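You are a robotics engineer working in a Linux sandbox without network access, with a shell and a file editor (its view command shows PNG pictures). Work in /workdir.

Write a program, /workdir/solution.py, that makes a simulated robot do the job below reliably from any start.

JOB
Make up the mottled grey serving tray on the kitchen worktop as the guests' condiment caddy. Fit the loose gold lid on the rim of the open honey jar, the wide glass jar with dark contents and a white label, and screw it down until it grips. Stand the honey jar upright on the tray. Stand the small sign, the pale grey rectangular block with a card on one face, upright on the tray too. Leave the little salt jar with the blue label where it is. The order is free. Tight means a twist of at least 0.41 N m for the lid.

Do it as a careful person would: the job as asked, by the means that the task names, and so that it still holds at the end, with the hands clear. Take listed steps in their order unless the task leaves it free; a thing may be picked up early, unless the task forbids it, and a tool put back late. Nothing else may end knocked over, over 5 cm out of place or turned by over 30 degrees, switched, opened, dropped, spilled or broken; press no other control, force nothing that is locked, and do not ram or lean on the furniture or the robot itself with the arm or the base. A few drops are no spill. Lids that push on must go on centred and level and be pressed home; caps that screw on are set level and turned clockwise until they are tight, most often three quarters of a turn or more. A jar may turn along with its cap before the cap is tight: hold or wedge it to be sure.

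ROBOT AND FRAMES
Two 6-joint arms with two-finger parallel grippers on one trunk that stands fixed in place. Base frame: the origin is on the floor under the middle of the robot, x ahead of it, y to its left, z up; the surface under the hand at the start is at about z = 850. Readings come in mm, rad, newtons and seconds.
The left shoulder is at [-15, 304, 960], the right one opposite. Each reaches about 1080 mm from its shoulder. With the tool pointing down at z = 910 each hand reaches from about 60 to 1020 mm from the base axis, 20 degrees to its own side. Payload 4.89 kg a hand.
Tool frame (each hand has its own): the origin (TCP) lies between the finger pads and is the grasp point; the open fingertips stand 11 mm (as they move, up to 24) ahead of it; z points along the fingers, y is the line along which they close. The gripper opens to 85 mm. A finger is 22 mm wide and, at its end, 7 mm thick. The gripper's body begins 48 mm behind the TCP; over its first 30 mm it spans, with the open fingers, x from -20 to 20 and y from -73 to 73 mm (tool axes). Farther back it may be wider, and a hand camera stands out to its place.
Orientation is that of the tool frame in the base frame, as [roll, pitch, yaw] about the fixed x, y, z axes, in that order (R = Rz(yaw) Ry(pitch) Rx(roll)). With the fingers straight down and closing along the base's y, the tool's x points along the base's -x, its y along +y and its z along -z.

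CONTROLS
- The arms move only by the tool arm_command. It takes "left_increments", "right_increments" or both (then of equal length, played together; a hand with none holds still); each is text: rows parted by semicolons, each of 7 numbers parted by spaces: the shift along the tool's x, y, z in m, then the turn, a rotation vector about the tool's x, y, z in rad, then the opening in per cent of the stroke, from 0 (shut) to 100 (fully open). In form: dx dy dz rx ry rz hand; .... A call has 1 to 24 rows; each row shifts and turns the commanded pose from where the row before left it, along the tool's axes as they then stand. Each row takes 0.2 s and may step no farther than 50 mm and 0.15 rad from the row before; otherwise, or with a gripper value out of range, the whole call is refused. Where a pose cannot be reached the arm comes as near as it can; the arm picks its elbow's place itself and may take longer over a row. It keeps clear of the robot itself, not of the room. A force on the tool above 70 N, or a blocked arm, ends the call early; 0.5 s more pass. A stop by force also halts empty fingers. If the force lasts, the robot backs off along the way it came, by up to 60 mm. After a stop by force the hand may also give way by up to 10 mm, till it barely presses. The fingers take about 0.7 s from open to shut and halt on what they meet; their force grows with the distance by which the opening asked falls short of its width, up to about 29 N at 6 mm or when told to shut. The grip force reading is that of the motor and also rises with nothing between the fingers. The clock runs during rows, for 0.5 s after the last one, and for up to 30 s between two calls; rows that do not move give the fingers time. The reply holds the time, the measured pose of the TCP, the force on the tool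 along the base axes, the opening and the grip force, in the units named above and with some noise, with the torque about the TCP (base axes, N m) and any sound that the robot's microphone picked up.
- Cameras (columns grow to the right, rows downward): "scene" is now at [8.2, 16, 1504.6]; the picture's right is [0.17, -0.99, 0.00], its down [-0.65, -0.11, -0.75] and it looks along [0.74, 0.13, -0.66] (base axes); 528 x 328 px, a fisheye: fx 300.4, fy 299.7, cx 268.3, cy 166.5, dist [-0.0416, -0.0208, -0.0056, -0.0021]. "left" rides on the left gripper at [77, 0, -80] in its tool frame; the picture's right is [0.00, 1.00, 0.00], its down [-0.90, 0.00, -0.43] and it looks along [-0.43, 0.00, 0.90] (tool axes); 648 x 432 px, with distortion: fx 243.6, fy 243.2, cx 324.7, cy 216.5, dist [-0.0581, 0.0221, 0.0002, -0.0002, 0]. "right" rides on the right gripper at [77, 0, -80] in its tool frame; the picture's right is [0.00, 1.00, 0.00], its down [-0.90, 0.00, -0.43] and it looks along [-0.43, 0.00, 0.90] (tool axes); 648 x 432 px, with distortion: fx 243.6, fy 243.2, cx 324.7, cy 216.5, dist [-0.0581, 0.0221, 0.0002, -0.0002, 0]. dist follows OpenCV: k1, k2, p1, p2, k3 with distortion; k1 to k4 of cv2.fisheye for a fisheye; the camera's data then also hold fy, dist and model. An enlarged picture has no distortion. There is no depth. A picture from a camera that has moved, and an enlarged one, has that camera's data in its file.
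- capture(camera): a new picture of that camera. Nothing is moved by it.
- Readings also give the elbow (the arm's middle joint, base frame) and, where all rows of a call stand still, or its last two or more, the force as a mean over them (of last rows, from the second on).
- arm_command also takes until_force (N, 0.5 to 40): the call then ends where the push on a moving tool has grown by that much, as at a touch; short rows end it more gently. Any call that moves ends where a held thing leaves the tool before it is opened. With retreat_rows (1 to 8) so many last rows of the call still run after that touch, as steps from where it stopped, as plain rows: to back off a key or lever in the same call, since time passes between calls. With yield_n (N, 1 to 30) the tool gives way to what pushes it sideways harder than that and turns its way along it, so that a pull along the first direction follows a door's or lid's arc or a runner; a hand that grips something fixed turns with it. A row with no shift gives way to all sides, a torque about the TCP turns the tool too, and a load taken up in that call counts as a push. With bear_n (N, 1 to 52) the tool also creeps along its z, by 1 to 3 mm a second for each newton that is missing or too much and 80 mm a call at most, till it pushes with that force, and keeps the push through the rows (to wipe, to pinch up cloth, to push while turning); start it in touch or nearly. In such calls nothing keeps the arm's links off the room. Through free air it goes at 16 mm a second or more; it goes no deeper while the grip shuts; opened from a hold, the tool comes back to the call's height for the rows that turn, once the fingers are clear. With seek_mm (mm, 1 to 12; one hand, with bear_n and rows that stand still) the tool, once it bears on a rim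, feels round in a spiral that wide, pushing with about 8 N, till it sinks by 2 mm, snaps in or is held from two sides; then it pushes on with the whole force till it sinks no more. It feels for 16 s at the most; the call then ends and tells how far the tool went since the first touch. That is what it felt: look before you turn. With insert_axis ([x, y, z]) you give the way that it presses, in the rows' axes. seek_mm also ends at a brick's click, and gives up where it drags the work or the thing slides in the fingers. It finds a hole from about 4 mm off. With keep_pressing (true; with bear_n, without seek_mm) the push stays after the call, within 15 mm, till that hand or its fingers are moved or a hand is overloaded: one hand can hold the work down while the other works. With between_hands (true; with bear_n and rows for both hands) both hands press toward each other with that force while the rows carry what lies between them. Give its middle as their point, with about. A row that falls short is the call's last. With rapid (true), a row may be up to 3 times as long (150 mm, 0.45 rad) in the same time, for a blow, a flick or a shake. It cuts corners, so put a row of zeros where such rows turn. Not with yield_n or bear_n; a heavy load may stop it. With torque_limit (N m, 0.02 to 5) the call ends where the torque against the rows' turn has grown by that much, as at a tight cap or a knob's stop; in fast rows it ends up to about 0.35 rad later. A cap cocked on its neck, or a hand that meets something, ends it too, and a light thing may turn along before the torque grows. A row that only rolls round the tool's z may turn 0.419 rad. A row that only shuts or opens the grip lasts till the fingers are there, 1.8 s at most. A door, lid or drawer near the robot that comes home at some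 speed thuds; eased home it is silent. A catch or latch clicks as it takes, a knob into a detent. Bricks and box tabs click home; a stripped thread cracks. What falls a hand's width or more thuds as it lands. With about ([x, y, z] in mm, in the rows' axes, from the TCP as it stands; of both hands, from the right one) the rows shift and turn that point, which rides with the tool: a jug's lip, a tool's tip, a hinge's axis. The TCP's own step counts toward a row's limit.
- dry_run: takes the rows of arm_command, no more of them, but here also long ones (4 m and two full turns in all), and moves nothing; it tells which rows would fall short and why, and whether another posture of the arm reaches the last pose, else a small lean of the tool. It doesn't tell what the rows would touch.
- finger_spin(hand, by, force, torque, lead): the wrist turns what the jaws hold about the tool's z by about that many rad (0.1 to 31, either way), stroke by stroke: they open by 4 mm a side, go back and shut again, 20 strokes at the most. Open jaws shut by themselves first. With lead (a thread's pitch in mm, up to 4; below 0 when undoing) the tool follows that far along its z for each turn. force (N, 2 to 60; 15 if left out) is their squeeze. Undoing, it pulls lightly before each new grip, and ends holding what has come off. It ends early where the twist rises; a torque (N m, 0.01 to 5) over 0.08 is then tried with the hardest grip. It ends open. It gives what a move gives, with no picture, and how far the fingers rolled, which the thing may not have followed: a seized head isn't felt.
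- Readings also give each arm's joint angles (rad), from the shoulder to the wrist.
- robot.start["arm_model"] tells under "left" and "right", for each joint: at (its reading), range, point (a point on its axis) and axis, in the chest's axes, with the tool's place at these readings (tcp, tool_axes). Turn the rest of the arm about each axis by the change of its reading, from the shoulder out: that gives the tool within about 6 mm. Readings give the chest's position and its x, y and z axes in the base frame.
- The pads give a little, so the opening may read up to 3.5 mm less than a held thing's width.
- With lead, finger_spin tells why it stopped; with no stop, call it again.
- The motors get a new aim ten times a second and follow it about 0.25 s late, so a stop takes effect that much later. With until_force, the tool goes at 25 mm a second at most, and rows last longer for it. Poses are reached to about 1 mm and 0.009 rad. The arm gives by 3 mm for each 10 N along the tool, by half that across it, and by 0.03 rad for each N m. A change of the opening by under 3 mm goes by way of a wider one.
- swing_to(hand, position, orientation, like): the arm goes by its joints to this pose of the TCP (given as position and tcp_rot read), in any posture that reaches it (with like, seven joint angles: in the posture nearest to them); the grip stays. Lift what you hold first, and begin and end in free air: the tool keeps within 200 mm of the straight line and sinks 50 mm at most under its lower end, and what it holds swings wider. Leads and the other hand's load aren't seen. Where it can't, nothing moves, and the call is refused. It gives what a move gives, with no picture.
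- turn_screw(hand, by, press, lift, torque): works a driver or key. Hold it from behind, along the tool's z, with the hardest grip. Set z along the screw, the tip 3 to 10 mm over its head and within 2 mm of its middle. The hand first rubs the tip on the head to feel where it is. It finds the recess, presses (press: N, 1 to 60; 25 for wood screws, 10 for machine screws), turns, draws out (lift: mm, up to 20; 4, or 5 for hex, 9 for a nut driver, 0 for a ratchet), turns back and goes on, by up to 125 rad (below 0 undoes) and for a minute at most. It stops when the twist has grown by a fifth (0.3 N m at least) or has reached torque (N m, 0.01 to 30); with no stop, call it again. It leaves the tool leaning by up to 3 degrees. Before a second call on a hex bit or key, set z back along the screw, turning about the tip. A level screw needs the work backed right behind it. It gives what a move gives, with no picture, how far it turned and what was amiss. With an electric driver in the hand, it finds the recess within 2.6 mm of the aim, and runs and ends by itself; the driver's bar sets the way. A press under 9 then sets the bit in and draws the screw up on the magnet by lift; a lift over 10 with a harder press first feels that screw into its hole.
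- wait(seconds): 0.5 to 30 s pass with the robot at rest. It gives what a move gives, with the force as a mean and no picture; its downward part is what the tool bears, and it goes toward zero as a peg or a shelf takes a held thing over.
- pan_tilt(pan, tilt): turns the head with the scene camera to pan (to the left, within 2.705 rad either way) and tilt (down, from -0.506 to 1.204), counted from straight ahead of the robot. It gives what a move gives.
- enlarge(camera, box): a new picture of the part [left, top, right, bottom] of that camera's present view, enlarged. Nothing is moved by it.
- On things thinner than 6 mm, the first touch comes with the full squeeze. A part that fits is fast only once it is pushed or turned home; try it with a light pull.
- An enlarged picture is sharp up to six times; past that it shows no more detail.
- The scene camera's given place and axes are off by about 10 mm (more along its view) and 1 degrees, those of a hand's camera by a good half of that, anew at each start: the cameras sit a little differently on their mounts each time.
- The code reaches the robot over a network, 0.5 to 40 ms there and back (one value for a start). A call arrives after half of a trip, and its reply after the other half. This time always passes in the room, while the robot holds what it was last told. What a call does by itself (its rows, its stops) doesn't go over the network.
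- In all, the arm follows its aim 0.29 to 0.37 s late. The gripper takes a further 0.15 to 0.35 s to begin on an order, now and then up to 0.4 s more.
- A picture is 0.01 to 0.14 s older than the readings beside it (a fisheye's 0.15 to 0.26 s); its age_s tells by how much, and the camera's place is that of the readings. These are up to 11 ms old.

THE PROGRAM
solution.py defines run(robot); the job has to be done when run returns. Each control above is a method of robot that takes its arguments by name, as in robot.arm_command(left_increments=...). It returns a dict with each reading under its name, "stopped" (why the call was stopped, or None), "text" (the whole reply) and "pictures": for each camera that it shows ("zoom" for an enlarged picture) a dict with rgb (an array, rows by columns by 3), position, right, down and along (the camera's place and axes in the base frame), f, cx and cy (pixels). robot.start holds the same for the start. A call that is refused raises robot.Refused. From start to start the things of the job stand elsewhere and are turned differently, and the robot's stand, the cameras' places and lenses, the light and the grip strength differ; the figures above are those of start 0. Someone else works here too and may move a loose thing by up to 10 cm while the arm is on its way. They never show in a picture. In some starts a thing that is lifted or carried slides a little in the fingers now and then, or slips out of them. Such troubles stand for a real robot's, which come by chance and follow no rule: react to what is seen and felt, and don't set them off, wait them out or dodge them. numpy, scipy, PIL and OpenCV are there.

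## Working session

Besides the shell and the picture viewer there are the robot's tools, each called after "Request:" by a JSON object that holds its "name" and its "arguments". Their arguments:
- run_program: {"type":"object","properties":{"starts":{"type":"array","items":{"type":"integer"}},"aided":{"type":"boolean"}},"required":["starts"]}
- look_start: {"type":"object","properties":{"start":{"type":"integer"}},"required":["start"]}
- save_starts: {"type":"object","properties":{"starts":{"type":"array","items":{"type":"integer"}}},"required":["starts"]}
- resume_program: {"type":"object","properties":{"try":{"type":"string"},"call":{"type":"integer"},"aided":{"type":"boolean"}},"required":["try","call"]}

Start 0 reads:
time_s: 0.0
left_position: [384.9, 47.6, 1225.9]
left_tcp_rot: [-3.141, 0.0, 3.141]
left_force: [1.0, 0.8, 0.2]
left_moment: [0.04, -0.01, 0.0]
left_finger_gap: 85.2
left_grip_force: 0.2
left_joint angles: [0.579, -0.017, 0.0, 1.375, 1.358, 1.571, 0.579]
left_elbow: [48.2, 417.0, 1384.8]
right_position: [479.7, -364.6, 1194.1]
right_tcp_rot: [-3.141, 0.0, -3.14]
right_force: [0.4, -0.4, -0.4]
right_moment: [-0.03, -0.01, -0.03]
right_finger_gap: 85.4
right_grip_force: 0.1
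right_joint angles: [-0.192, -0.204, 0.0, 1.621, 1.417, 1.571, -0.192]
right_elbow: [-22.3, -396.8, 1377.0]
chest position: [-0.1, 0.1, 960.0]
chest axes: [[1.0, 0.0004, 0.0], [-0.0004, 1.0, 0.0], [0.0, 0.0, 1.0]]
head pan, tilt: [0.168, 0.719]
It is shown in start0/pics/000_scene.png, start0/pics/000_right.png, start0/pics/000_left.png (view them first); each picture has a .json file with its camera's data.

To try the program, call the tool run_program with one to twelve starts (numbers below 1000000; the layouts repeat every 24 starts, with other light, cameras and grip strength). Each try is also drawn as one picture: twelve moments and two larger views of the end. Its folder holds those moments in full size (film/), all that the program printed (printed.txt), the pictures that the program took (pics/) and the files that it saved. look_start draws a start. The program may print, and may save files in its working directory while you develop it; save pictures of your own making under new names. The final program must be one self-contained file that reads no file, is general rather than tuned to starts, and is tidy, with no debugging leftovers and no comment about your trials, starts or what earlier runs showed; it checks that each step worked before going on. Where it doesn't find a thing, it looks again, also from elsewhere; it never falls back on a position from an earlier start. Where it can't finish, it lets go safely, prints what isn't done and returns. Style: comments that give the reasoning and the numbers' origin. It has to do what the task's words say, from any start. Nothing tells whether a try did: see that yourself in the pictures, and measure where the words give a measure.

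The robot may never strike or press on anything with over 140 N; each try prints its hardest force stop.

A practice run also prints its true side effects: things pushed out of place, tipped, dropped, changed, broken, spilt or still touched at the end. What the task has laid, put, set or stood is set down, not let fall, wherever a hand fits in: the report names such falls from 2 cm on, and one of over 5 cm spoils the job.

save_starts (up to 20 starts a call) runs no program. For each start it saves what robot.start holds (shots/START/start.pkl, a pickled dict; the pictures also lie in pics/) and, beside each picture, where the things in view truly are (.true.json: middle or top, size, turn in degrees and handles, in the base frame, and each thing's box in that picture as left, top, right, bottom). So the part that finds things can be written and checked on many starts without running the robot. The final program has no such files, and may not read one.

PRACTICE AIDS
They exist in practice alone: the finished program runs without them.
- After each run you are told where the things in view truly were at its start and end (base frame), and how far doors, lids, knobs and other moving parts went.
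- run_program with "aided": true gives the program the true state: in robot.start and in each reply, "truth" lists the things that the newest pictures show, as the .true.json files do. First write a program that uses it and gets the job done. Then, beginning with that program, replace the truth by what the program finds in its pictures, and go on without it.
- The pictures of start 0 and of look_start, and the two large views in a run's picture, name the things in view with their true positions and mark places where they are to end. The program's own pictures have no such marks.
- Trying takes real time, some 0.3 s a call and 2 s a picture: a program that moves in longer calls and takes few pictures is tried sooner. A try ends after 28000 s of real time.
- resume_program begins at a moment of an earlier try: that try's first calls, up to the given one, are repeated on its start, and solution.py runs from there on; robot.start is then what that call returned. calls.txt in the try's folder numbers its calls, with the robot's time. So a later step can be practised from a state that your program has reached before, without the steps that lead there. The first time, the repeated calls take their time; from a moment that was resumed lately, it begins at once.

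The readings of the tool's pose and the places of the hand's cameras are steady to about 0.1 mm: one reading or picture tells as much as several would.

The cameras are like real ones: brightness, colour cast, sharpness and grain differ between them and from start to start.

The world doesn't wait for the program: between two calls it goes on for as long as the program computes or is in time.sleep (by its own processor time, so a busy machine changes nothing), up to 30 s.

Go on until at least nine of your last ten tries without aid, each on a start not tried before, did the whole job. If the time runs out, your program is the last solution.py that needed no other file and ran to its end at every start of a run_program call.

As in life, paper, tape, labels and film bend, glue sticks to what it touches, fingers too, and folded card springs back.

```bash
cd /workdir; ls -laR . | head -50; for f in start0/pics/*.json; do echo $f; cat $f; echo; done; nproc; free -g; python3 -c "import cv2, scipy, numpy; print(cv2.__version__, scipy.__version__, numpy.__version__)"; python3 --version; pip list 2>/dev/null
```

```text
.:
total 16
drwxr-xr-x  4 agent agent 4096 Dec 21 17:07 .
drwxr-xr-x 22 root  root  4096 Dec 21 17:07 ..
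drwxr-xr-x  2 agent agent 4096 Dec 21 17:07 pics
drwxr-xr-x  3 agent agent 4096 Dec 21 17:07 start0

./pics:
total 8
drwxr-xr-x 2 agent agent 4096 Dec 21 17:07 .
drwxr-xr-x 4 agent agent 4096 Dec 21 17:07 ..

./start0:
total 12
drwxr-xr-x 3 agent agent 4096 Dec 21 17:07 .
drwxr-xr-x 4 agent agent 4096 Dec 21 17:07 ..
drwxr-xr-x 2 agent agent 4096 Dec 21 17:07 pics

./start0/pics:
total 1080
drwxr-xr-x 2 agent agent   4096 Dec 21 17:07 .
drwxr-xr-x 3 agent agent   4096 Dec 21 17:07 ..
-rw-r--r-- 1 agent agent    272 Jan  1  1970 000_left.json
-rw-r--r-- 1 agent agent 431940 Jan  1  1970 000_left.png
-rw-r--r-- 1 agent agent    275 Jan  1  1970 000_right.json
-rw-r--r-- 1 agent agent 382264 Jan  1  1970 000_right.png
-rw-r--r-- 1 agent agent    272 Jan  1  1970 000_scene.json
-rw-r--r-- 1 agent agent 263249 Jan  1  1970 000_scene.png
start0/pics/000_left.json
{"position": [308.9, 48.0, 1305.7], "right": [-0.0009, 1.0, -0.001], "down": [0.9032, 0.0012, 0.4292], "along": [0.4292, -0.0005, -0.9032], "f": 243.6, "cx": 324.7, "cy": 216.5, "fy": 243.2, "dist": [-0.0581, 0.0221, 0.0002, -0.0002, 0], "model": "radial", "age_s": 0.035}
start0/pics/000_right.json
{"position": [402.9, -364.8, 1274.2], "right": [-0.0009, 1.0, -0.0014], "down": [0.9031, 0.0014, 0.4296], "along": [0.4296, -0.0009, -0.9031], "f": 243.6, "cx": 324.7, "cy": 216.5, "fy": 243.2, "dist": [-0.0581, 0.0221, 0.0002, -0.0002, 0], "model": "radial", "age_s": 0.046}
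start0/pics/000_scene.json
{"position": [8.2, 16.0, 1504.6], "right": [0.1679, -0.9858, 0.0], "down": [-0.6495, -0.1107, -0.7522], "along": [0.7416, 0.1263, -0.6589], "f": 300.4, "cx": 268.3, "cy": 166.5, "fy": 299.7, "dist": [-0.0416, -0.0208, -0.0056, -0.0021], "model": "fisheye", "age_s": 0.169}
2
               total        used        free      shared  buff/cache   available
Mem:               3           0           3           0           0           3
Swap:              0           0           0
4.12.0 1.16.1 2.3.5
Python 3.13.15
```

View /workdir/start0/pics/000_scene.png

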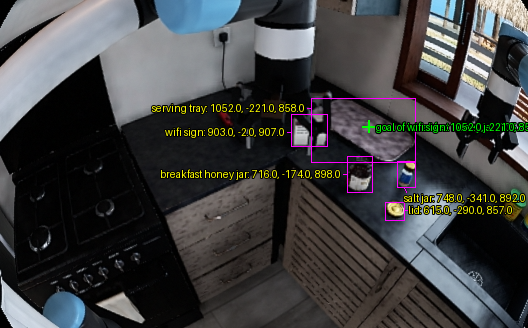

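View /workdir/start0/pics/000_right.png

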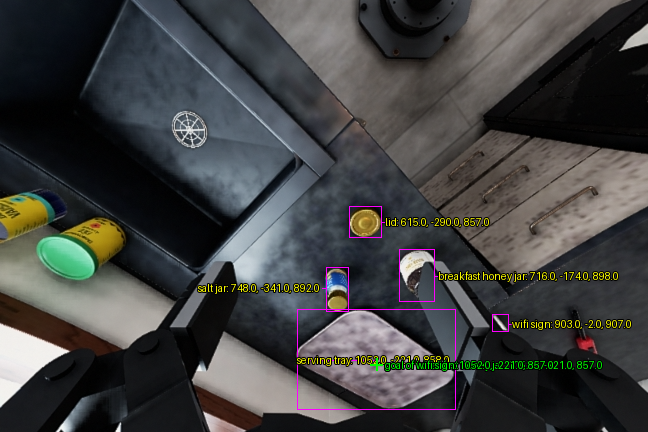

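View /workdir/start0/pics/000_left.png

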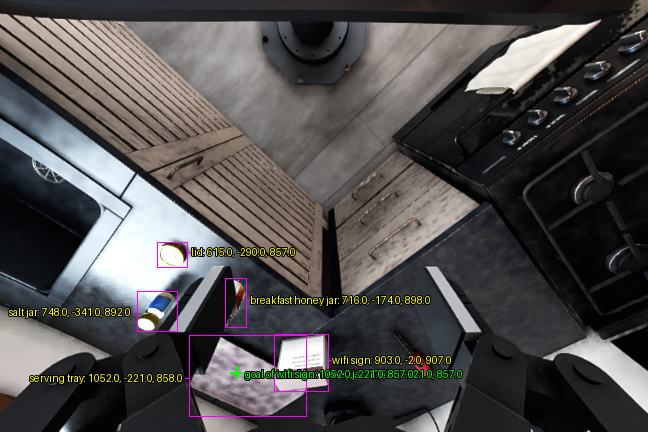

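Request:
{"name": "save_starts", "arguments": {"starts": [0,1,2,3,4,5,6,7,8,9,10,11]}}

```text
shots/0: start.pkl, pics/000_scene.true.json, pics/000_right.true.json, pics/000_left.true.json
shots/1: start.pkl, pics/000_scene.true.json, pics/000_right.true.json, pics/000_left.true.json
shots/2: start.pkl, pics/000_scene.true.json, pics/000_right.true.json, pics/000_left.true.json
shots/3: start.pkl, pics/000_scene.true.json, pics/000_right.true.json, pics/000_left.true.json
shots/4: start.pkl, pics/000_scene.true.json, pics/000_right.true.json, pics/000_left.true.json
shots/5: start.pkl, pics/000_scene.true.json, pics/000_right.true.json, pics/000_left.true.json
shots/6: start.pkl, pics/000_scene.true.json, pics/000_right.true.json, pics/000_left.true.json
shots/7: start.pkl, pics/000_scene.true.json, pics/000_right.true.json, pics/000_left.true.json
shots/8: start.pkl, pics/000_scene.true.json, pics/000_right.true.json, pics/000_left.true.json
shots/9: start.pkl, pics/000_scene.true.json, pics/000_right.true.json, pics/000_left.true.json
shots/10: start.pkl, pics/000_scene.true.json, pics/000_right.true.json, pics/000_left.true.json
shots/11: start.pkl, pics/000_scene.true.json, pics/000_right.true.json, pics/000_left.true.json
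```

```bash
cd /workdir; ls -R shots/0; cat shots/0/pics/000_scene.true.json; echo; python3 -c "
import pickle
d=pickle.load(open('shots/0/start.pkl','rb'))
for k,v in d.items():
    if k=='pictures':
        for c,p in v.items(): print(c,{a:(b if a!='rgb' else b.shape) for a,b in p.items()})
    else: print(k,repr(v))
"
```

```text
shots/0:
pics
start.pkl

shots/0/pics:
000_left.json
000_left.png
000_left.true.json
000_right.json
000_right.png
000_right.true.json
000_scene.json
000_scene.png
000_scene.true.json
{"time_s": 0.0, "things": [{"name": "breakfast honey jar", "centre": [716.0, -174.0, 898.0], "size": [70.0, 70.0, 96.0], "yaw": -50.0, "tilt": 0, "foot_top_z": [850.0, 946.0], "box": [347, 156, 372, 192]}, {"name": "serving tray", "centre": [1052.0, -221.0, 858.0], "size": [260.0, 420.0, 16.0], "yaw": -42.0, "tilt": 0, "foot_top_z": [850.0, 866.0], "box": [311, 98, 415, 162]}, {"name": "wifi sign", "centre": [903.0, -2.0, 907.0], "size": [120.0, 40.0, 115.0], "yaw": -78.0, "tilt": 0, "foot_top_z": [850.0, 965.0], "box": [291, 114, 327, 146]}, {"name": "lid", "centre": [615.0, -290.0, 857.0], "size": [60.0, 59.0, 14.0], "yaw": -45.0, "tilt": 0, "foot_top_z": [850.0, 864.0], "box": [385, 202, 404, 220]}, {"name": "salt jar", "centre": [748.0, -341.0, 892.0], "size": [44.0, 44.0, 85.0], "yaw": -45.0, "tilt": 0, "foot_top_z": [850.0, 935.0], "box": [397, 161, 415, 187]}]}
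stopped None
text 'time_s: 0.0\nleft_position: [384.9, 47.6, 1225.9]\nleft_tcp_rot: [-3.141, 0.0, 3.141]\nleft_force: [1.0, 0.8, 0.2]\nleft_moment: [0.04, -0.01, 0.0]\nleft_finger_gap: 85.2\nleft_grip_force: 0.2\nleft_joint angles: [0.579, -0.017, 0.0, 1.375, 1.358, 1.571, 0.579]\nleft_elbow: [48.2, 417.0, 1384.8]\nright_position: [479.7, -364.6, 1194.1]\nright_tcp_rot: [-3.141, 0.0, -3.14]\nright_force: [0.4, -0.4, -0.4]\nright_moment: [-0.03, -0.01, -0.03]\nright_finger_gap: 85.4\nright_grip_force: 0.1\nright_joint angles: [-0.192, -0.204, 0.0, 1.621, 1.417, 1.571, -0.192]\nright_elbow: [-22.3, -396.8, 1377.0]\nchest position: [-0.1, 0.1, 960.0]\nchest axes: [[1.0, 0.0004, 0.0], [-0.0004, 1.0, 0.0], [0.0, 0.0, 1.0]]\nhead pan, tilt: [0.168, 0.719]'
time_s 0.0
left_position [384.9, 47.6, 1225.9]
left_tcp_rot [-3.141, 0.0, 3.141]
left_force [1.0, 0.8, 0.2]
left_moment [0.04, -0.01, 0.0]
left_finger_gap 85.2
left_grip_force 0.2
left_joint angles [0.579, -0.017, 0.0, 1.375, 1.358, 1.571, 0.579]
left_elbow [48.2, 417.0, 1384.8]
right_position [479.7, -364.6, 1194.1]
right_tcp_rot [-3.141, 0.0, -3.14]
right_force [0.4, -0.4, -0.4]
right_moment [-0.03, -0.01, -0.03]
right_finger_gap 85.4
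right_grip_force 0.1
right_joint angles [-0.192, -0.204, 0.0, 1.621, 1.417, 1.571, -0.192]
right_elbow [-22.3, -396.8, 1377.0]
chest position [-0.1, 0.1, 960.0]
chest axes [[1.0, 0.0004, 0.0], [-0.0004, 1.0, 0.0], [0.0, 0.0, 1.0]]
head pan, tilt [0.168, 0.719]
scene {'position': array([   8.2,   16. , 1504.6]), 'right': array([ 0.1679, -0.9858,  0.    ]), 'down': array([-0.6495, -0.1107, -0.7522]), 'along': array([ 0.7416,  0.1263, -0.6589]), 'f': 300.4, 'cx': 268.3, 'cy': 166.5, 'fy': 299.7, 'dist': array([-0.0416, -0.0208, -0.0056, -0.0021]), 'model': 'fisheye', 'age_s': 0.169, 'rgb': (328, 528, 3)}
right {'position': array([ 402.9, -364.8, 1274.2]), 'right': array([-9.0e-04,  1.0e+00, -1.4e-03]), 'down': array([0.9031, 0.0014, 0.4296]), 'along': array([ 4.296e-01, -9.000e-04, -9.031e-01]), 'f': 243.6, 'cx': 324.7, 'cy': 216.5, 'fy': 243.2, 'dist': array([-0.0581,  0.0221,  0.0002, -0.0002,  0.    ]), 'model': 'radial', 'age_s': 0.046, 'rgb': (432, 648, 3)}
left {'position': array([ 308.9,   48. , 1305.7]), 'right': array([-9.e-04,  1.e+00, -1.e-03]), 'down': array([0.9032, 0.0012, 0.4292]), 'along': array([ 4.292e-01, -5.000e-04, -9.032e-01]), 'f': 243.6, 'cx': 324.7, 'cy': 216.5, 'fy': 243.2, 'dist': array([-0.0581,  0.0221,  0.0002, -0.0002,  0.    ]), 'model': 'radial', 'age_s': 0.035, 'rgb': (432, 648, 3)}
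arm_model {'left': {'at': [0.57875, -0.01676, 0.0, 1.37462, 1.35769, 1.5708, 0.57927], 'range': [[-2.96706, 2.96706], [-1.65806, 1.95477], [0.0, 0.0], [0.03491, 2.86234], [-1.15192, 4.76475], [-2.96706, 2.96706], [-3.05433, 3.05433]], 'point': [[60.0, 420.0, 0.0], [-15.5, 304.5, 0.0], [-15.5, 304.5, 0.0], [50.2, 418.0, 424.9], [370.9, 208.5, 507.8], [301.5, 102.1, 507.8], [385.2, 47.4, 407.8]], 'axis': [[0.0, 0.0, -1.0], [0.547, 0.8371, 0.0], [0.0, 0.0, 0.0], [0.547, 0.8371, 0.0], [-0.547, -0.8371, 0.0], [0.8371, -0.547, -0.0001], [0.0001, 0.0, 1.0]], 'slides': [False, False, False, False, False, False, False], 'tcp': [385.1, 47.4, 265.8], 'tool_axes': [[-1.0, -0.0004, 0.0001], [-0.0004, 1.0, 0.0], [-0.0001, 0.0, -1.0]]}, 'right': {'at': [-0.19181, -0.20455, 0.0, 1.62193, 1.41773, 1.57097, -0.19234], 'range': [[-2.96706, 2.96706], [-1.65806, 1.95477], [0.0, 0.0], [0.03491, 2.86234], [-1.15192, 4.76475], [-2.96706, 2.96706], [-3.05433, 3.05433]], 'point': [[60.0, -420.0, 0.0], [86.3, -284.5, 0.0], [86.3, -284.5, 0.0], [-23.4, -396.7, 416.1], [356.9, -470.5, 476.0], [381.1, -345.8, 476.0], [479.3, -364.9, 376.1]], 'axis': [[0.0, 0.0, 1.0], [0.1906, 0.9817, 0.0], [0.0, 0.0, 0.0], [0.1906, 0.9817, 0.0], [-0.1906, -0.9817, 0.0], [-0.9817, 0.1906, -0.0003], [0.0003, -0.0001, -1.0]], 'slides': [False, False, False, False, False, False, False], 'tcp': [479.4, -364.9, 234.0], 'tool_axes': [[-1.0, -0.0005, -0.0003], [-0.0005, 1.0, -0.0001], [0.0003, -0.0001, -1.0]]}}
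```

Request:
{"name": "save_starts", "arguments": {"starts": [12,13,14,15,16,17,18,19,20,21,22,23]}}

```text
shots/12: start.pkl, pics/000_scene.true.json, pics/000_right.true.json, pics/000_left.true.json
shots/13: start.pkl, pics/000_scene.true.json, pics/000_right.true.json, pics/000_left.true.json
shots/14: start.pkl, pics/000_scene.true.json, pics/000_right.true.json, pics/000_left.true.json
shots/15: start.pkl, pics/000_scene.true.json, pics/000_right.true.json, pics/000_left.true.json
shots/16: start.pkl, pics/000_scene.true.json, pics/000_right.true.json, pics/000_left.true.json
shots/17: start.pkl, pics/000_scene.true.json, pics/000_right.true.json, pics/000_left.true.json
shots/18: start.pkl, pics/000_scene.true.json, pics/000_right.true.json, pics/000_left.true.json
shots/19: start.pkl, pics/000_scene.true.json, pics/000_right.true.json, pics/000_left.true.json
shots/20: start.pkl, pics/000_scene.true.json, pics/000_right.true.json, pics/000_left.true.json
shots/21: start.pkl, pics/000_scene.true.json, pics/000_right.true.json, pics/000_left.true.json
shots/22: start.pkl, pics/000_scene.true.json, pics/000_right.true.json, pics/000_left.true.json
shots/23: start.pkl, pics/000_scene.true.json, pics/000_right.true.json, pics/000_left.true.json
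```

```bash
cd /workdir; cat > show.py <<'E'
import pickle, json, glob, numpy as np, cv2
for s in range(24):
    d=pickle.load(open(f'shots/{s}/start.pkl','rb'))
    th={}
    for c in ['scene','left','right']:
        for t in json.load(open(f'shots/{s}/pics/000_{c}.true.json'))['things']:
            th[t['name']]=t
    print(s,'L',d['left_position'],'R',d['right_position'],d['head pan, tilt'],d['chest position'], d['chest axes'][0])
    for n in sorted(th):
        t=th[n]; print('    ',n,t['centre'],t['size'],t['yaw'],t['tilt'])
for k in range(2):
    ims=[pickle.load(open(f'shots/{s}/start.pkl','rb'))['pictures']['scene']['rgb'] for s in range(12*k,12*k+12)]
    m=np.vstack([np.hstack(ims[3*i:3*i+3]) for i in range(4)])
    cv2.imwrite(f'pics/m{k}.png',m[:,:,::-1])
E
python3 show.py
```

```text
0 L [384.9, 47.6, 1225.9] R [479.7, -364.6, 1194.1] [0.168, 0.719] [-0.1, 0.1, 960.0] [1.0, 0.0004, 0.0]
     breakfast honey jar [716.0, -174.0, 898.0] [70.0, 70.0, 96.0] -50.0 0
     lid [615.0, -290.0, 857.0] [60.0, 59.0, 14.0] -45.0 0
     salt jar [748.0, -341.0, 892.0] [44.0, 44.0, 85.0] -45.0 0
     serving tray [1052.0, -221.0, 858.0] [260.0, 420.0, 16.0] -42.0 0
     wifi sign [903.0, -2.0, 907.0] [120.0, 40.0, 115.0] -78.0 0
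1 L [474.3, 4.1, 1166.1] R [446.9, -470.4, 1192.7] [0.183, 0.929] [0.2, 0.1, 960.2] [1.0, 0.0004, 0.0]
     breakfast honey jar [700.0, -341.0, 898.0] [70.0, 70.0, 96.0] -58.0 0
     lid [615.0, -290.0, 857.0] [60.0, 59.0, 14.0] -45.0 0
     salt jar [704.0, -449.0, 892.0] [44.0, 44.0, 85.0] -45.0 0
     serving tray [994.0, -244.0, 858.0] [260.0, 420.0, 16.0] -40.0 0
     wifi sign [808.0, -106.0, 907.0] [120.0, 40.0, 115.0] -177.0 0
2 L [380.6, 76.3, 1225.3] R [545.8, -404.8, 1139.8] [-0.159, 0.328] [-0.1, -0.2, 959.9] [1.0, 0.0, 0.0]
     breakfast honey jar [858.0, -177.0, 898.0] [70.0, 70.0, 96.0] -36.0 0
     lid [651.0, -325.0, 857.0] [60.0, 59.0, 14.0] -45.0 0
     salt jar [783.0, -376.0, 892.0] [44.0, 44.0, 85.0] -45.0 0
     serving tray [1072.0, -257.0, 858.0] [260.0, 420.0, 16.0] 128.0 0
     wifi sign [916.0, -23.0, 907.0] [120.0, 40.0, 115.0] -107.0 0
3 L [459.8, 115.0, 1202.4] R [492.0, -268.1, 1193.6] [-0.124, 0.649] [0.2, -0.2, 960.2] [1.0, 0.0004, 0.0]
     breakfast honey jar [890.0, -155.0, 898.0] [70.0, 70.0, 96.0] -154.0 0
     lid [651.0, -254.0, 857.0] [60.0, 59.0, 14.0] -45.0 0
     salt jar [818.0, -270.0, 892.0] [44.0, 44.0, 85.0] -45.0 0
     serving tray [1078.0, -272.0, 858.0] [260.0, 420.0, 16.0] -41.0 0
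     wifi sign [952.0, 31.0, 907.0] [120.0, 40.0, 115.0] -171.0 0
4 L [471.6, 50.3, 1131.3] R [478.6, -291.5, 1173.4] [-0.206, 1.005] [-0.0, -0.2, 959.9] [1.0, 0.0004, 0.0]
     breakfast honey jar [803.0, -129.0, 898.0] [70.0, 70.0, 96.0] -20.0 0
     lid [686.0, -290.0, 857.0] [60.0, 59.0, 14.0] -45.0 0
     salt jar [717.0, -391.0, 892.0] [44.0, 44.0, 85.0] -45.0 0
     serving tray [1042.0, -329.0, 858.0] [260.0, 420.0, 16.0] 143.0 0
     wifi sign [949.0, -39.0, 907.0] [120.0, 40.0, 115.0] -130.0 0
5 L [471.4, 52.3, 1146.0] R [452.2, -330.8, 1196.8] [0.059, 0.52] [-0.1, 0.1, 959.9] [1.0, 0.0004, 0.0]
     breakfast honey jar [704.0, -199.0, 898.0] [70.0, 70.0, 96.0] 57.0 0
     lid [615.0, -290.0, 857.0] [60.0, 59.0, 14.0] -45.0 0
     salt jar [724.0, -365.0, 892.0] [44.0, 44.0, 85.0] -45.0 0
     serving tray [1088.0, -203.0, 858.0] [260.0, 420.0, 16.0] -57.0 0
     wifi sign [871.0, 24.0, 907.0] [120.0, 40.0, 115.0] -76.0 0
6 L [461.9, 106.5, 1200.4] R [501.3, -250.1, 1210.4] [0.281, 0.824] [-0.0, 0.0, 960.0] [1.0, 0.0004, 0.0]
     breakfast honey jar [834.0, -68.0, 898.0] [70.0, 70.0, 96.0] -137.0 0
     lid [651.0, -254.0, 857.0] [60.0, 59.0, 14.0] -45.0 0
     salt jar [779.0, -309.0, 892.0] [44.0, 44.0, 85.0] -45.0 0
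     serving tray [1069.0, -229.0, 858.0] [260.0, 420.0, 16.0] -47.0 0
     wifi sign [981.0, 47.0, 907.0] [120.0, 40.0, 115.0] -12.0 0
7 L [542.6, 140.6, 1122.4] R [552.8, -374.1, 1217.9] [-0.005, 0.585] [0.0, 0.1, 960.0] [1.0, 0.0, 0.0]
     breakfast honey jar [710.0, -184.0, 898.0] [70.0, 70.0, 96.0] 106.0 0
     lid [615.0, -290.0, 857.0] [60.0, 59.0, 14.0] -45.0 0
     salt jar [786.0, -303.0, 892.0] [44.0, 44.0, 85.0] -45.0 0
     serving tray [1073.0, -145.0, 858.0] [260.0, 420.0, 16.0] 132.0 0
     wifi sign [867.0, 81.0, 907.0] [120.0, 40.0, 115.0] 151.0 0
8 L [388.0, 4.3, 1182.6] R [395.6, -397.3, 1223.0] [-0.147, 0.482] [0.2, -0.0, 960.1] [1.0, 0.0004, 0.0]
     breakfast honey jar [697.0, -172.0, 898.0] [70.0, 70.0, 96.0] -3.0 0
     lid [615.0, -290.0, 857.0] [60.0, 59.0, 14.0] -45.0 0
     salt jar [644.0, -445.0, 892.0] [44.0, 44.0, 85.0] -45.0 0
     serving tray [901.0, -428.0, 858.0] [260.0, 420.0, 16.0] 134.0 0
     wifi sign [967.0, -75.0, 907.0] [120.0, 40.0, 115.0] 17.0 0
9 L [541.8, 144.2, 1157.0] R [448.3, -336.5, 1224.1] [0.138, 0.333] [0.1, 0.1, 960.1] [1.0, 0.0004, 0.0]
     breakfast honey jar [776.0, -74.0, 898.0] [70.0, 70.0, 96.0] 178.0 0
     lid [615.0, -290.0, 857.0] [60.0, 59.0, 14.0] -45.0 0
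     serving tray [1044.0, -177.0, 858.0] [260.0, 420.0, 16.0] -49.0 0
     wifi sign [901.0, -7.0, 907.0] [120.0, 40.0, 115.0] -120.0 0
10 L [381.9, 69.1, 1213.2] R [522.8, -381.1, 1156.9] [0.117, 0.483] [-0.1, 0.2, 959.9] [1.0, 0.0004, 0.0]
     breakfast honey jar [607.0, -181.0, 898.0] [70.0, 70.0, 96.0] -45.0 0
     lid [615.0, -290.0, 857.0] [60.0, 59.0, 14.0] -45.0 0
     salt jar [649.0, -440.0, 892.0] [44.0, 44.0, 85.0] -45.0 0
     serving tray [953.0, -319.0, 858.0] [260.0, 420.0, 16.0] -42.0 0
     wifi sign [822.0, -41.0, 907.0] [120.0, 40.0, 115.0] 43.0 0
11 L [544.0, 135.0, 1125.4] R [534.3, -382.9, 1172.2] [-0.276, 0.792] [-0.1, -0.0, 960.0] [1.0, 0.0, 0.0]
     breakfast honey jar [735.0, -107.0, 898.0] [70.0, 70.0, 96.0] -109.0 0
     lid [615.0, -290.0, 857.0] [60.0, 59.0, 14.0] -45.0 0
     salt jar [718.0, -371.0, 892.0] [44.0, 44.0, 85.0] -45.0 0
     serving tray [1024.0, -308.0, 858.0] [260.0, 420.0, 16.0] 138.0 0
     wifi sign [955.0, -95.0, 907.0] [120.0, 40.0, 115.0] -111.0 0
12 L [464.6, 94.5, 1155.8] R [525.9, -373.2, 1135.5] [-0.719, 0.656] [-0.0, -0.0, 959.8] [1.0, 0.0004, 0.0]
     breakfast honey jar [766.0, -167.0, 898.0] [70.0, 70.0, 96.0] 164.0 0
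     lid [651.0, -325.0, 857.0] [60.0, 59.0, 14.0] -45.0 0
     salt jar [738.0, -483.0, 892.0] [44.0, 44.0, 85.0] -45.0 0
     serving tray [1013.0, -396.0, 858.0] [260.0, 420.0, 16.0] 140.0 0
     wifi sign [1002.0, -142.0, 907.0] [120.0, 40.0, 115.0] 48.0 0
13 L [377.7, 490.8, 1134.5] R [385.6, 42.7, 1193.5] [0.841, 0.552] [0.0, -0.1, 959.9] [1.0, 0.0, 0.0]
     breakfast honey jar [595.0, 401.0, 898.0] [70.0, 70.0, 96.0] 126.0 0
     lid [590.0, 230.0, 857.0] [60.0, 59.0, 14.0] 0.0 0
     serving tray [850.0, 613.0, 858.0] [260.0, 420.0, 16.0] 3.0 0
     wifi sign [560.0, 560.0, 907.0] [120.0, 40.0, 115.0] 159.0 0
14 L [467.4, 79.4, 1163.9] R [471.8, -303.0, 1201.4] [-0.134, 0.675] [0.2, 0.1, 960.0] [1.0, 0.0004, 0.0]
     breakfast honey jar [758.0, -104.0, 898.0] [70.0, 70.0, 96.0] 64.0 0
     lid [651.0, -254.0, 857.0] [60.0, 59.0, 14.0] -45.0 0
     salt jar [665.0, -339.0, 892.0] [44.0, 44.0, 85.0] -45.0 0
     serving tray [969.0, -241.0, 858.0] [260.0, 420.0, 16.0] -52.0 0
     wifi sign [901.0, 5.0, 907.0] [120.0, 40.0, 115.0] 35.0 0
15 L [458.5, 121.0, 1203.3] R [516.6, -331.3, 1191.8] [-0.215, 0.635] [0.2, -0.1, 960.0] [1.0, 0.0, 0.0]
     breakfast honey jar [677.0, -161.0, 898.0] [70.0, 70.0, 96.0] 120.0 0
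     lid [615.0, -290.0, 857.0] [60.0, 59.0, 14.0] -45.0 0
     salt jar [784.0, -305.0, 892.0] [44.0, 44.0, 85.0] -45.0 0
     serving tray [1088.0, -185.0, 858.0] [260.0, 420.0, 16.0] -42.0 0
     wifi sign [896.0, 54.0, 907.0] [120.0, 40.0, 115.0] -26.0 0
16 L [491.3, 542.2, 1182.3] R [385.7, 40.9, 1229.0] [0.387, 0.258] [-0.0, -0.1, 960.0] [1.0, 0.0, 0.0]
     breakfast honey jar [694.0, 412.0, 898.0] [70.0, 70.0, 96.0] -65.0 0
     serving tray [896.0, 480.0, 858.0] [260.0, 420.0, 16.0] 3.0 0
     wifi sign [606.0, 566.0, 907.0] [120.0, 40.0, 115.0] 59.0 0
17 L [468.0, 75.0, 1169.0] R [526.6, -337.1, 1210.6] [-0.171, 0.819] [0.0, 0.2, 959.9] [1.0, 0.0, 0.0]
     breakfast honey jar [761.0, -153.0, 898.0] [70.0, 70.0, 96.0] 38.0 0
     lid [615.0, -290.0, 857.0] [60.0, 59.0, 14.0] -45.0 0
     salt jar [750.0, -339.0, 892.0] [44.0, 44.0, 85.0] -45.0 0
     serving tray [1054.0, -218.0, 858.0] [260.0, 420.0, 16.0] -42.0 0
     wifi sign [885.0, -135.0, 907.0] [120.0, 40.0, 115.0] -132.0 0
18 L [462.8, 102.9, 1210.0] R [457.2, -420.9, 1167.8] [-0.384, 0.946] [-0.0, 0.1, 959.9] [1.0, 0.0004, 0.0]
     breakfast honey jar [733.0, -215.0, 898.0] [70.0, 70.0, 96.0] -118.0 0
     lid [615.0, -290.0, 857.0] [60.0, 59.0, 14.0] -45.0 0
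     salt jar [737.0, -352.0, 892.0] [44.0, 44.0, 85.0] -45.0 0
     serving tray [1041.0, -232.0, 858.0] [260.0, 420.0, 16.0] -42.0 0
     wifi sign [877.0, -77.0, 907.0] [120.0, 40.0, 115.0] 78.0 0
19 L [384.6, 50.9, 1194.5] R [455.1, -327.3, 1141.5] [-0.058, 0.764] [0.1, 0.0, 960.0] [1.0, 0.0004, 0.0]
     breakfast honey jar [694.0, -140.0, 898.0] [70.0, 70.0, 96.0] -92.0 0
     lid [615.0, -290.0, 857.0] [60.0, 59.0, 14.0] -45.0 0
     salt jar [767.0, -321.0, 892.0] [44.0, 44.0, 85.0] -45.0 0
     serving tray [1072.0, -229.0, 858.0] [260.0, 420.0, 16.0] -37.0 0
     wifi sign [883.0, -37.0, 907.0] [120.0, 40.0, 115.0] 39.0 0
20 L [386.5, 34.4, 1216.6] R [499.5, -356.2, 1180.7] [0.213, 0.593] [-0.0, 0.0, 960.1] [1.0, 0.0004, 0.0]
     breakfast honey jar [722.0, -128.0, 898.0] [70.0, 70.0, 96.0] 112.0 0
     lid [615.0, -290.0, 857.0] [60.0, 59.0, 14.0] -45.0 0
     salt jar [699.0, -390.0, 892.0] [44.0, 44.0, 85.0] -45.0 0
     serving tray [991.0, -300.0, 858.0] [260.0, 420.0, 16.0] 142.0 0
     wifi sign [887.0, 56.0, 907.0] [120.0, 40.0, 115.0] 102.0 0
21 L [497.6, 558.6, 1214.7] R [388.3, 2.9, 1180.1] [0.391, 0.922] [-0.0, 0.0, 959.9] [1.0, 0.0, 0.0]
     breakfast honey jar [604.0, 360.0, 898.0] [70.0, 70.0, 96.0] -127.0 0
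     lid [590.0, 230.0, 857.0] [60.0, 59.0, 14.0] 0.0 0
     serving tray [874.0, 493.0, 858.0] [260.0, 420.0, 16.0] 7.0 0
     wifi sign [598.0, 476.0, 907.0] [120.0, 40.0, 115.0] -14.0 0
22 L [502.8, 521.8, 1124.9] R [386.6, 31.3, 1188.5] [0.29, 1.052] [0.2, -0.0, 960.0] [1.0, 0.0, 0.0]
     breakfast honey jar [686.0, 276.0, 898.0] [70.0, 70.0, 96.0] -53.0 0
     lid [590.0, 230.0, 857.0] [60.0, 59.0, 14.0] 0.0 0
     salt jar [669.0, 180.0, 892.0] [44.0, 44.0, 85.0] 0.0 0
     serving tray [825.0, 563.0, 858.0] [260.0, 420.0, 16.0] 175.0 0
     wifi sign [626.0, 643.0, 907.0] [120.0, 40.0, 115.0] 84.0 0
23 L [381.0, 584.2, 1168.6] R [385.4, 46.6, 1199.9] [0.738, 1.023] [-0.1, 0.0, 960.1] [1.0, 0.0, 0.0]
     breakfast honey jar [549.0, 423.0, 898.0] [70.0, 70.0, 96.0] -131.0 0
     lid [590.0, 230.0, 857.0] [60.0, 59.0, 14.0] 0.0 0Traceback (most recent call last):
  File "/workdir/show.py", line 10, in <module>
    t=th[n]; print('    ',n,t['centre'],t['size'],t['yaw'],t['tilt'])
                                        ~^^^^^^^^
KeyError: 'size'
```

View /workdir/pics/m0.png

```text
The path /workdir/pics/m0.png does not exist. Please provide a valid path.
```

View /workdir/pics/m1.png

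```text
The path /workdir/pics/m1.png does not exist. Please provide a valid path.
```

```bash
cd /workdir; sed -i "s/t\['size'\],t\['yaw'\],t\['tilt'\]/t.get('size'),t.get('yaw'),t.get('tilt')/" show.py; python3 show.py | tail -7; cat shots/23/pics/*.true.json
```

```text
     wifi sign [626.0, 643.0, 907.0] [120.0, 40.0, 115.0] 84.0 0
23 L [381.0, 584.2, 1168.6] R [385.4, 46.6, 1199.9] [0.738, 1.023] [-0.1, 0.0, 960.1] [1.0, 0.0, 0.0]
     breakfast honey jar [549.0, 423.0, 898.0] [70.0, 70.0, 96.0] -131.0 0
     lid [590.0, 230.0, 857.0] [60.0, 59.0, 14.0] 0.0 0
     lighter trigger [413.0, 920.0, 872.0] None None None
     serving tray [794.0, 485.0, 858.0] [260.0, 420.0, 16.0] -177.0 0
     wifi sign [518.0, 626.0, 907.0] [120.0, 40.0, 115.0] -129.0 0
{"time_s": 0.0, "things": [{"name": "breakfast honey jar", "centre": [549.0, 423.0, 898.0], "size": [70.0, 70.0, 96.0], "yaw": -131.0, "tilt": 0, "foot_top_z": [850.0, 946.0], "box": [203, 227, 256, 282]}, {"name": "serving tray", "centre": [794.0, 485.0, 858.0], "size": [260.0, 420.0, 16.0], "yaw": -177.0, "tilt": 0, "foot_top_z": [850.0, 866.0], "box": [207, 288, 371, 372]}, {"name": "wifi sign", "centre": [518.0, 626.0, 907.0], "size": [120.0, 40.0, 115.0], "yaw": -129.0, "tilt": 0, "foot_top_z": [850.0, 965.0], "box": [310, 202, 389, 291]}, {"name": "lid", "centre": [590.0, 230.0, 857.0], "size": [60.0, 59.0, 14.0], "yaw": 0.0, "tilt": 0, "foot_top_z": [850.0, 864.0], "box": [128, 247, 162, 275]}, {"name": "lighter trigger", "centre": [413.0, 920.0, 872.0], "handles": [[413.0, 920.0, 874.0]], "moves": "slides", "axis": [0.0, 0.0, -1.0], "now": -0.0, "shut_open": [0.0, 3.0], "box": [516, 173, 530, 182]}]}{"time_s": 0.0, "things": [{"name": "breakfast honey jar", "centre": [549.0, 423.0, 898.0], "size": [70.0, 70.0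, 96.0], "yaw": -131.0, "tilt": 0, "foot_top_z": [850.0, 946.0], "box": [492, 217, 561, 272]}, {"name": "serving tray", "centre": [794.0, 485.0, 858.0], "size": [260.0, 420.0, 16.0], "yaw": -177.0, "tilt": 0, "foot_top_z": [850.0, 866.0], "box": [415, 277, 606, 358]}, {"name": "wifi sign", "centre": [518.0, 626.0, 907.0], "size": [120.0, 40.0, 115.0], "yaw": -129.0, "tilt": 0, "foot_top_z": [850.0, 965.0], "box": [588, 195, 652, 258]}, {"name": "lid", "centre": [590.0, 230.0, 857.0], "size": [60.0, 59.0, 14.0], "yaw": 0.0, "tilt": 0, "foot_top_z": [850.0, 864.0], "box": [399, 237, 430, 264]}, {"name": "lighter trigger", "centre": [413.0, 920.0, 872.0], "handles": [[413.0, 920.0, 874.0]], "moves": "slides", "axis": [0.0, 0.0, -1.0], "now": -0.0, "shut_open": [0.0, 3.0]}]}{"time_s": 0.0, "things": [{"name": "breakfast honey jar", "centre": [549.0, 423.0, 898.0], "size": [70.0, 70.0, 96.0], "yaw": -131.0, "tilt": 0, "foot_top_z": [850.0, 946.0], "box": [296, 56, 323, 92]}, {"name": "serving tray", "centre": [794.0, 485.0, 858.0], "size": [260.0, 420.0, 16.0], "yaw": -177.0, "tilt": 0, "foot_top_z": [850.0, 866.0], "box": [283, 14, 397, 85]}, {"name": "wifi sign", "centre": [518.0, 626.0, 907.0], "size": [120.0, 40.0, 115.0], "yaw": -129.0, "tilt": 0, "foot_top_z": [850.0, 965.0]}, {"name": "lid", "centre": [590.0, 230.0, 857.0], "size": [60.0, 59.0, 14.0], "yaw": 0.0, "tilt": 0, "foot_top_z": [850.0, 864.0], "box": [357, 101, 377, 119]}, {"name": "lighter trigger", "centre": [413.0, 920.0, 872.0], "handles": [[413.0, 920.0, 874.0]], "moves": "slides", "axis": [0.0, 0.0, -1.0], "now": -0.0, "shut_open": [0.0, 3.0]}]}
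```

View /workdir/pics/m0.png

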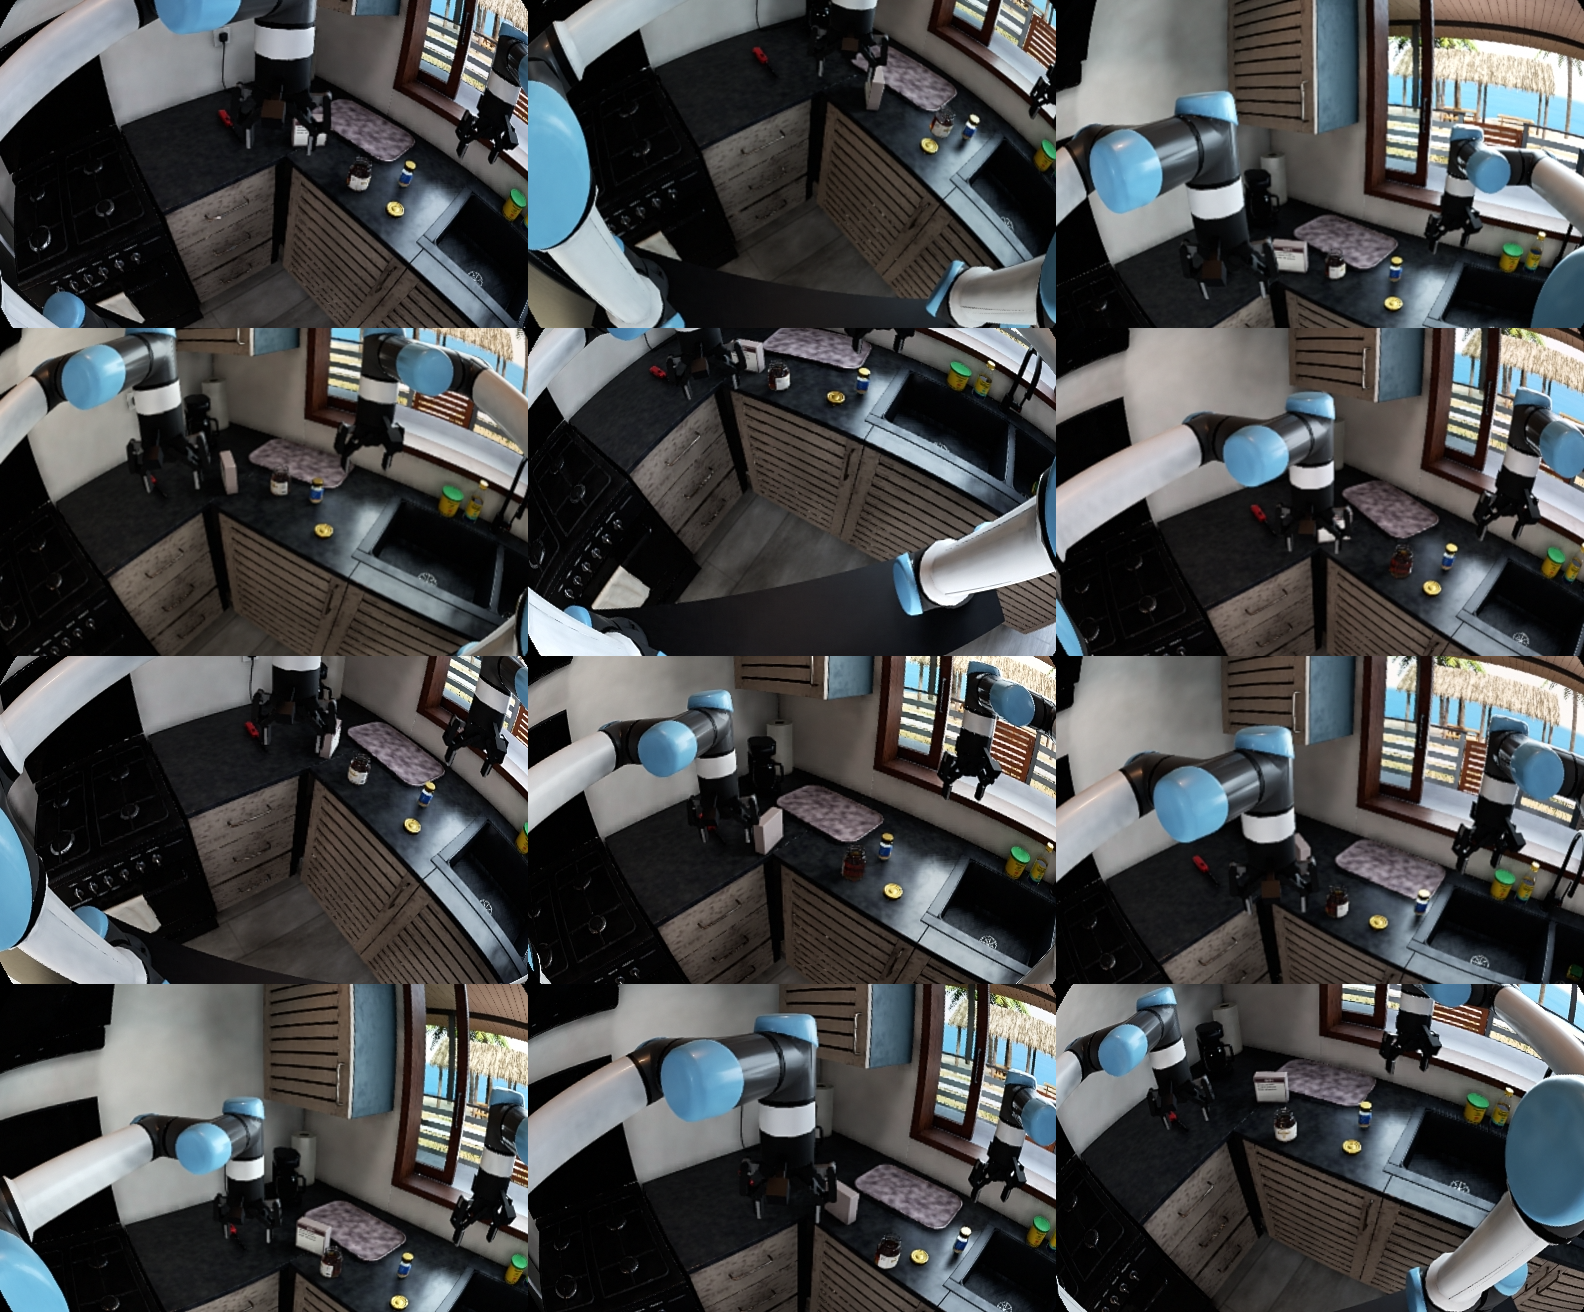

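View /workdir/pics/m1.png

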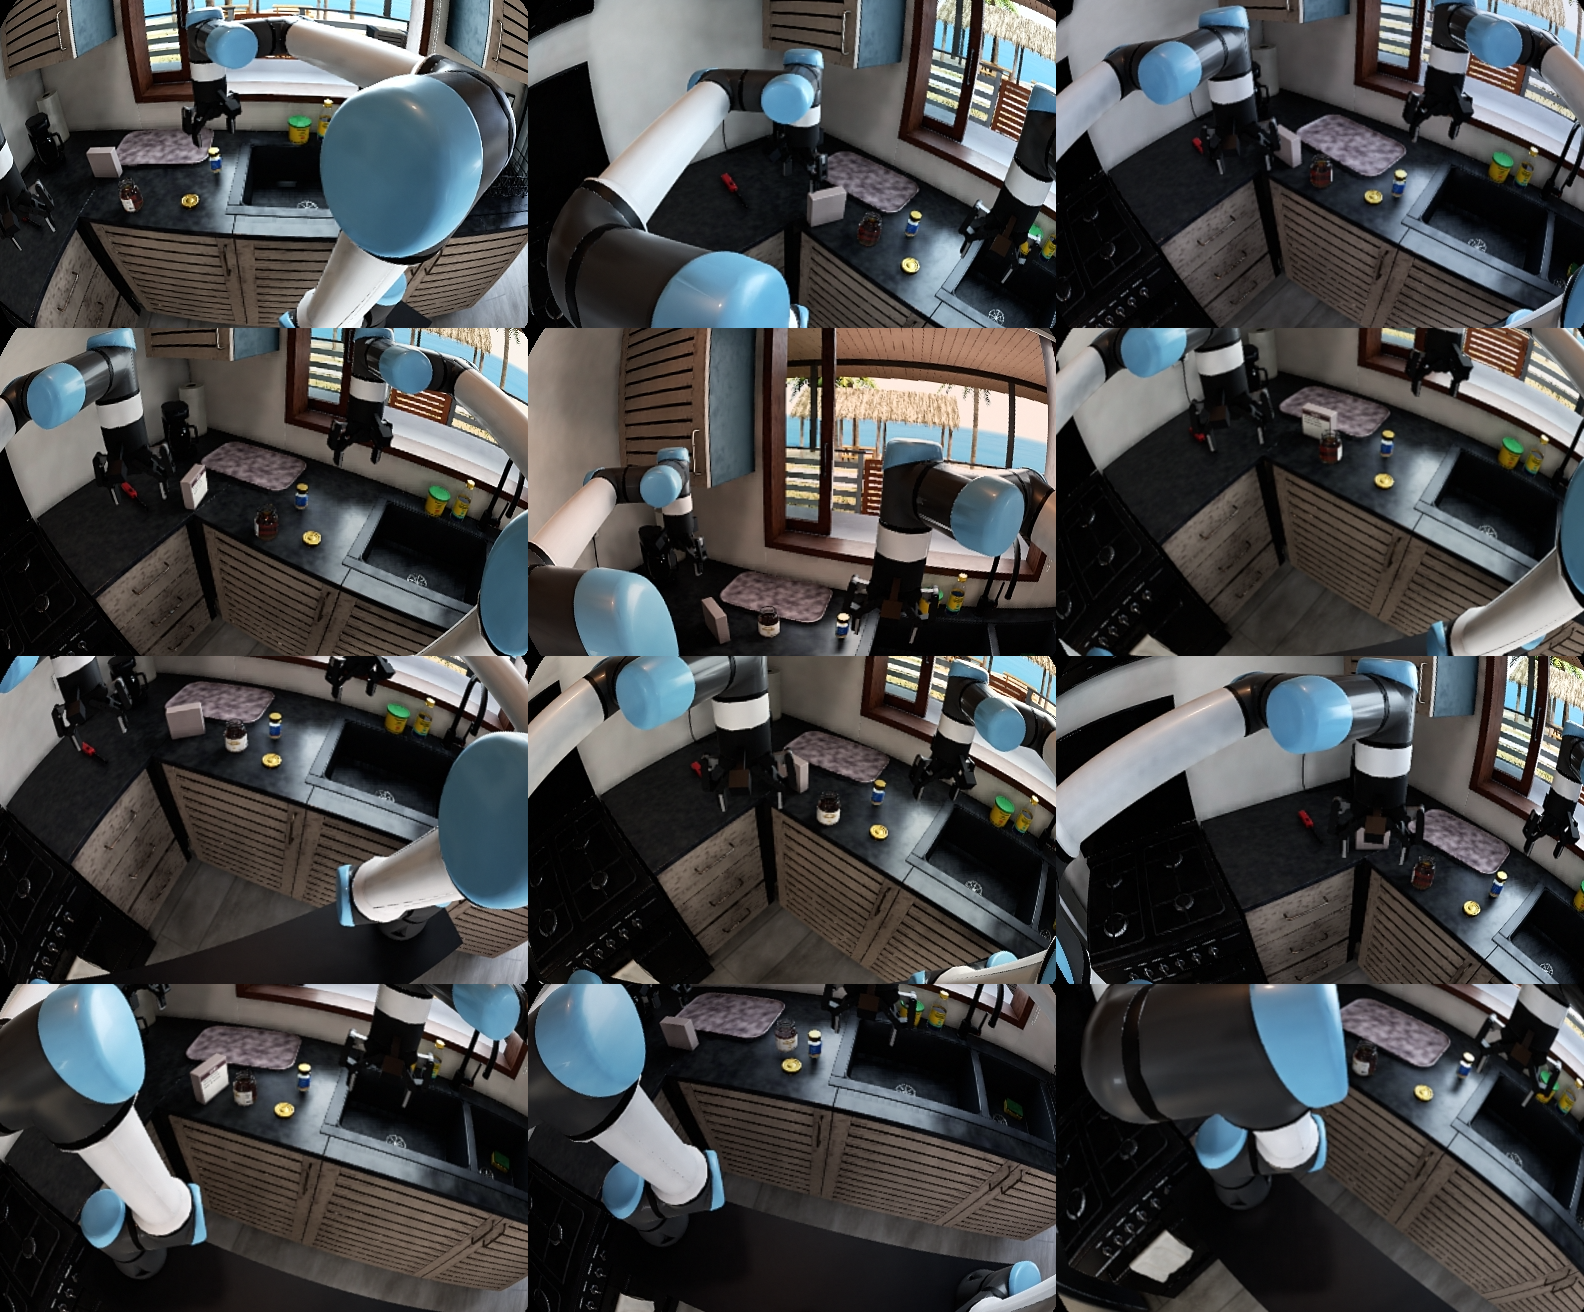

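```bash
cd /workdir; cat > solution.py <<'E'
import numpy as np, pickle, time
from scipy.spatial.transform import Rotation as Rot
def pose(r,h): return np.array(r[h+'_position'],float), Rot.from_euler('xyz',r[h+'_tcp_rot']).as_matrix()
def rows(p0,R0,p1,R1,g,step=45,turn=0.14):
    w=Rot.from_matrix(R0.T@R1).as_rotvec()
    n=int(max(1,np.ceil(np.linalg.norm(p1-p0)/step),np.ceil(np.linalg.norm(w)/turn)))
    out=[];R=R0
    for i in range(n):
        d=R.T@(p1-p0)/n/1000
        out.append(' '.join('%.6f'%v for v in [*d,*(w/n),g])); R=R@Rot.from_rotvec(w/n).as_matrix()
    return out
def run(robot):
    st={'r':robot.start}
    def go(h,p,R,g=100):
        p0,R0=pose(st['r'],h)
        rs=rows(p0,R0,np.array(p,float),R,g)
        for i in range(0,len(rs),24):
            t=time.time()
            st['r']=robot.arm_command(**{h+'_increments':'; '.join(rs[i:i+24])})
            print('real',time.time()-t, list(st['r']['pictures']), list(st['r']))
        print(st['r']['text'])
    D=np.diag([-1.,1,-1])
    tr={t['name']:t for t in robot.start['truth']}
    print(robot.start['truth'])
    go('left',[400,400,1200],D)
    r=robot.pan_tilt(pan=-0.2,tilt=0.62); print(r['text'],list(r['pictures']))
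    t=time.time();r=robot.capture(camera='scene'); print(time.time()-t,r['text'],list(r))
    t=time.time();r=robot.enlarge(camera='scene',box=[160,80,400,230]); print(time.time()-t,r['text'],{k:(v if k!='rgb' else v.shape) for k,v in r['pictures']['zoom'].items()})
    T=D@Rot.from_euler('y',0.444).as_matrix()
    j=np.array(tr['breakfast honey jar']['centre'])
    go('right',[j[0]-40,j[1],1100],D)
    r=robot.enlarge(camera='right',box=[216,60,432,276]); print(r['text'],{k:(v if k!='rgb' else v.shape) for k,v in r['pictures']['zoom'].items()})
    go('right',[j[0]+20,j[1],1020],D)
    r=robot.enlarge(camera='right',box=[216,60,432,276])
    j=np.array(tr['lid']['centre'])
    go('right',[j[0],j[1],1020],D)
    go('right',[j[0],j[1],930],D)
    r=robot.enlarge(camera='right',box=[216,100,432,316])
    go('right',[j[0],j[1],1050],D)
    print(robot.dry_run(right_increments='-0.5 0 0 0 0 0 100'))
E
```

```text
(no output)
```

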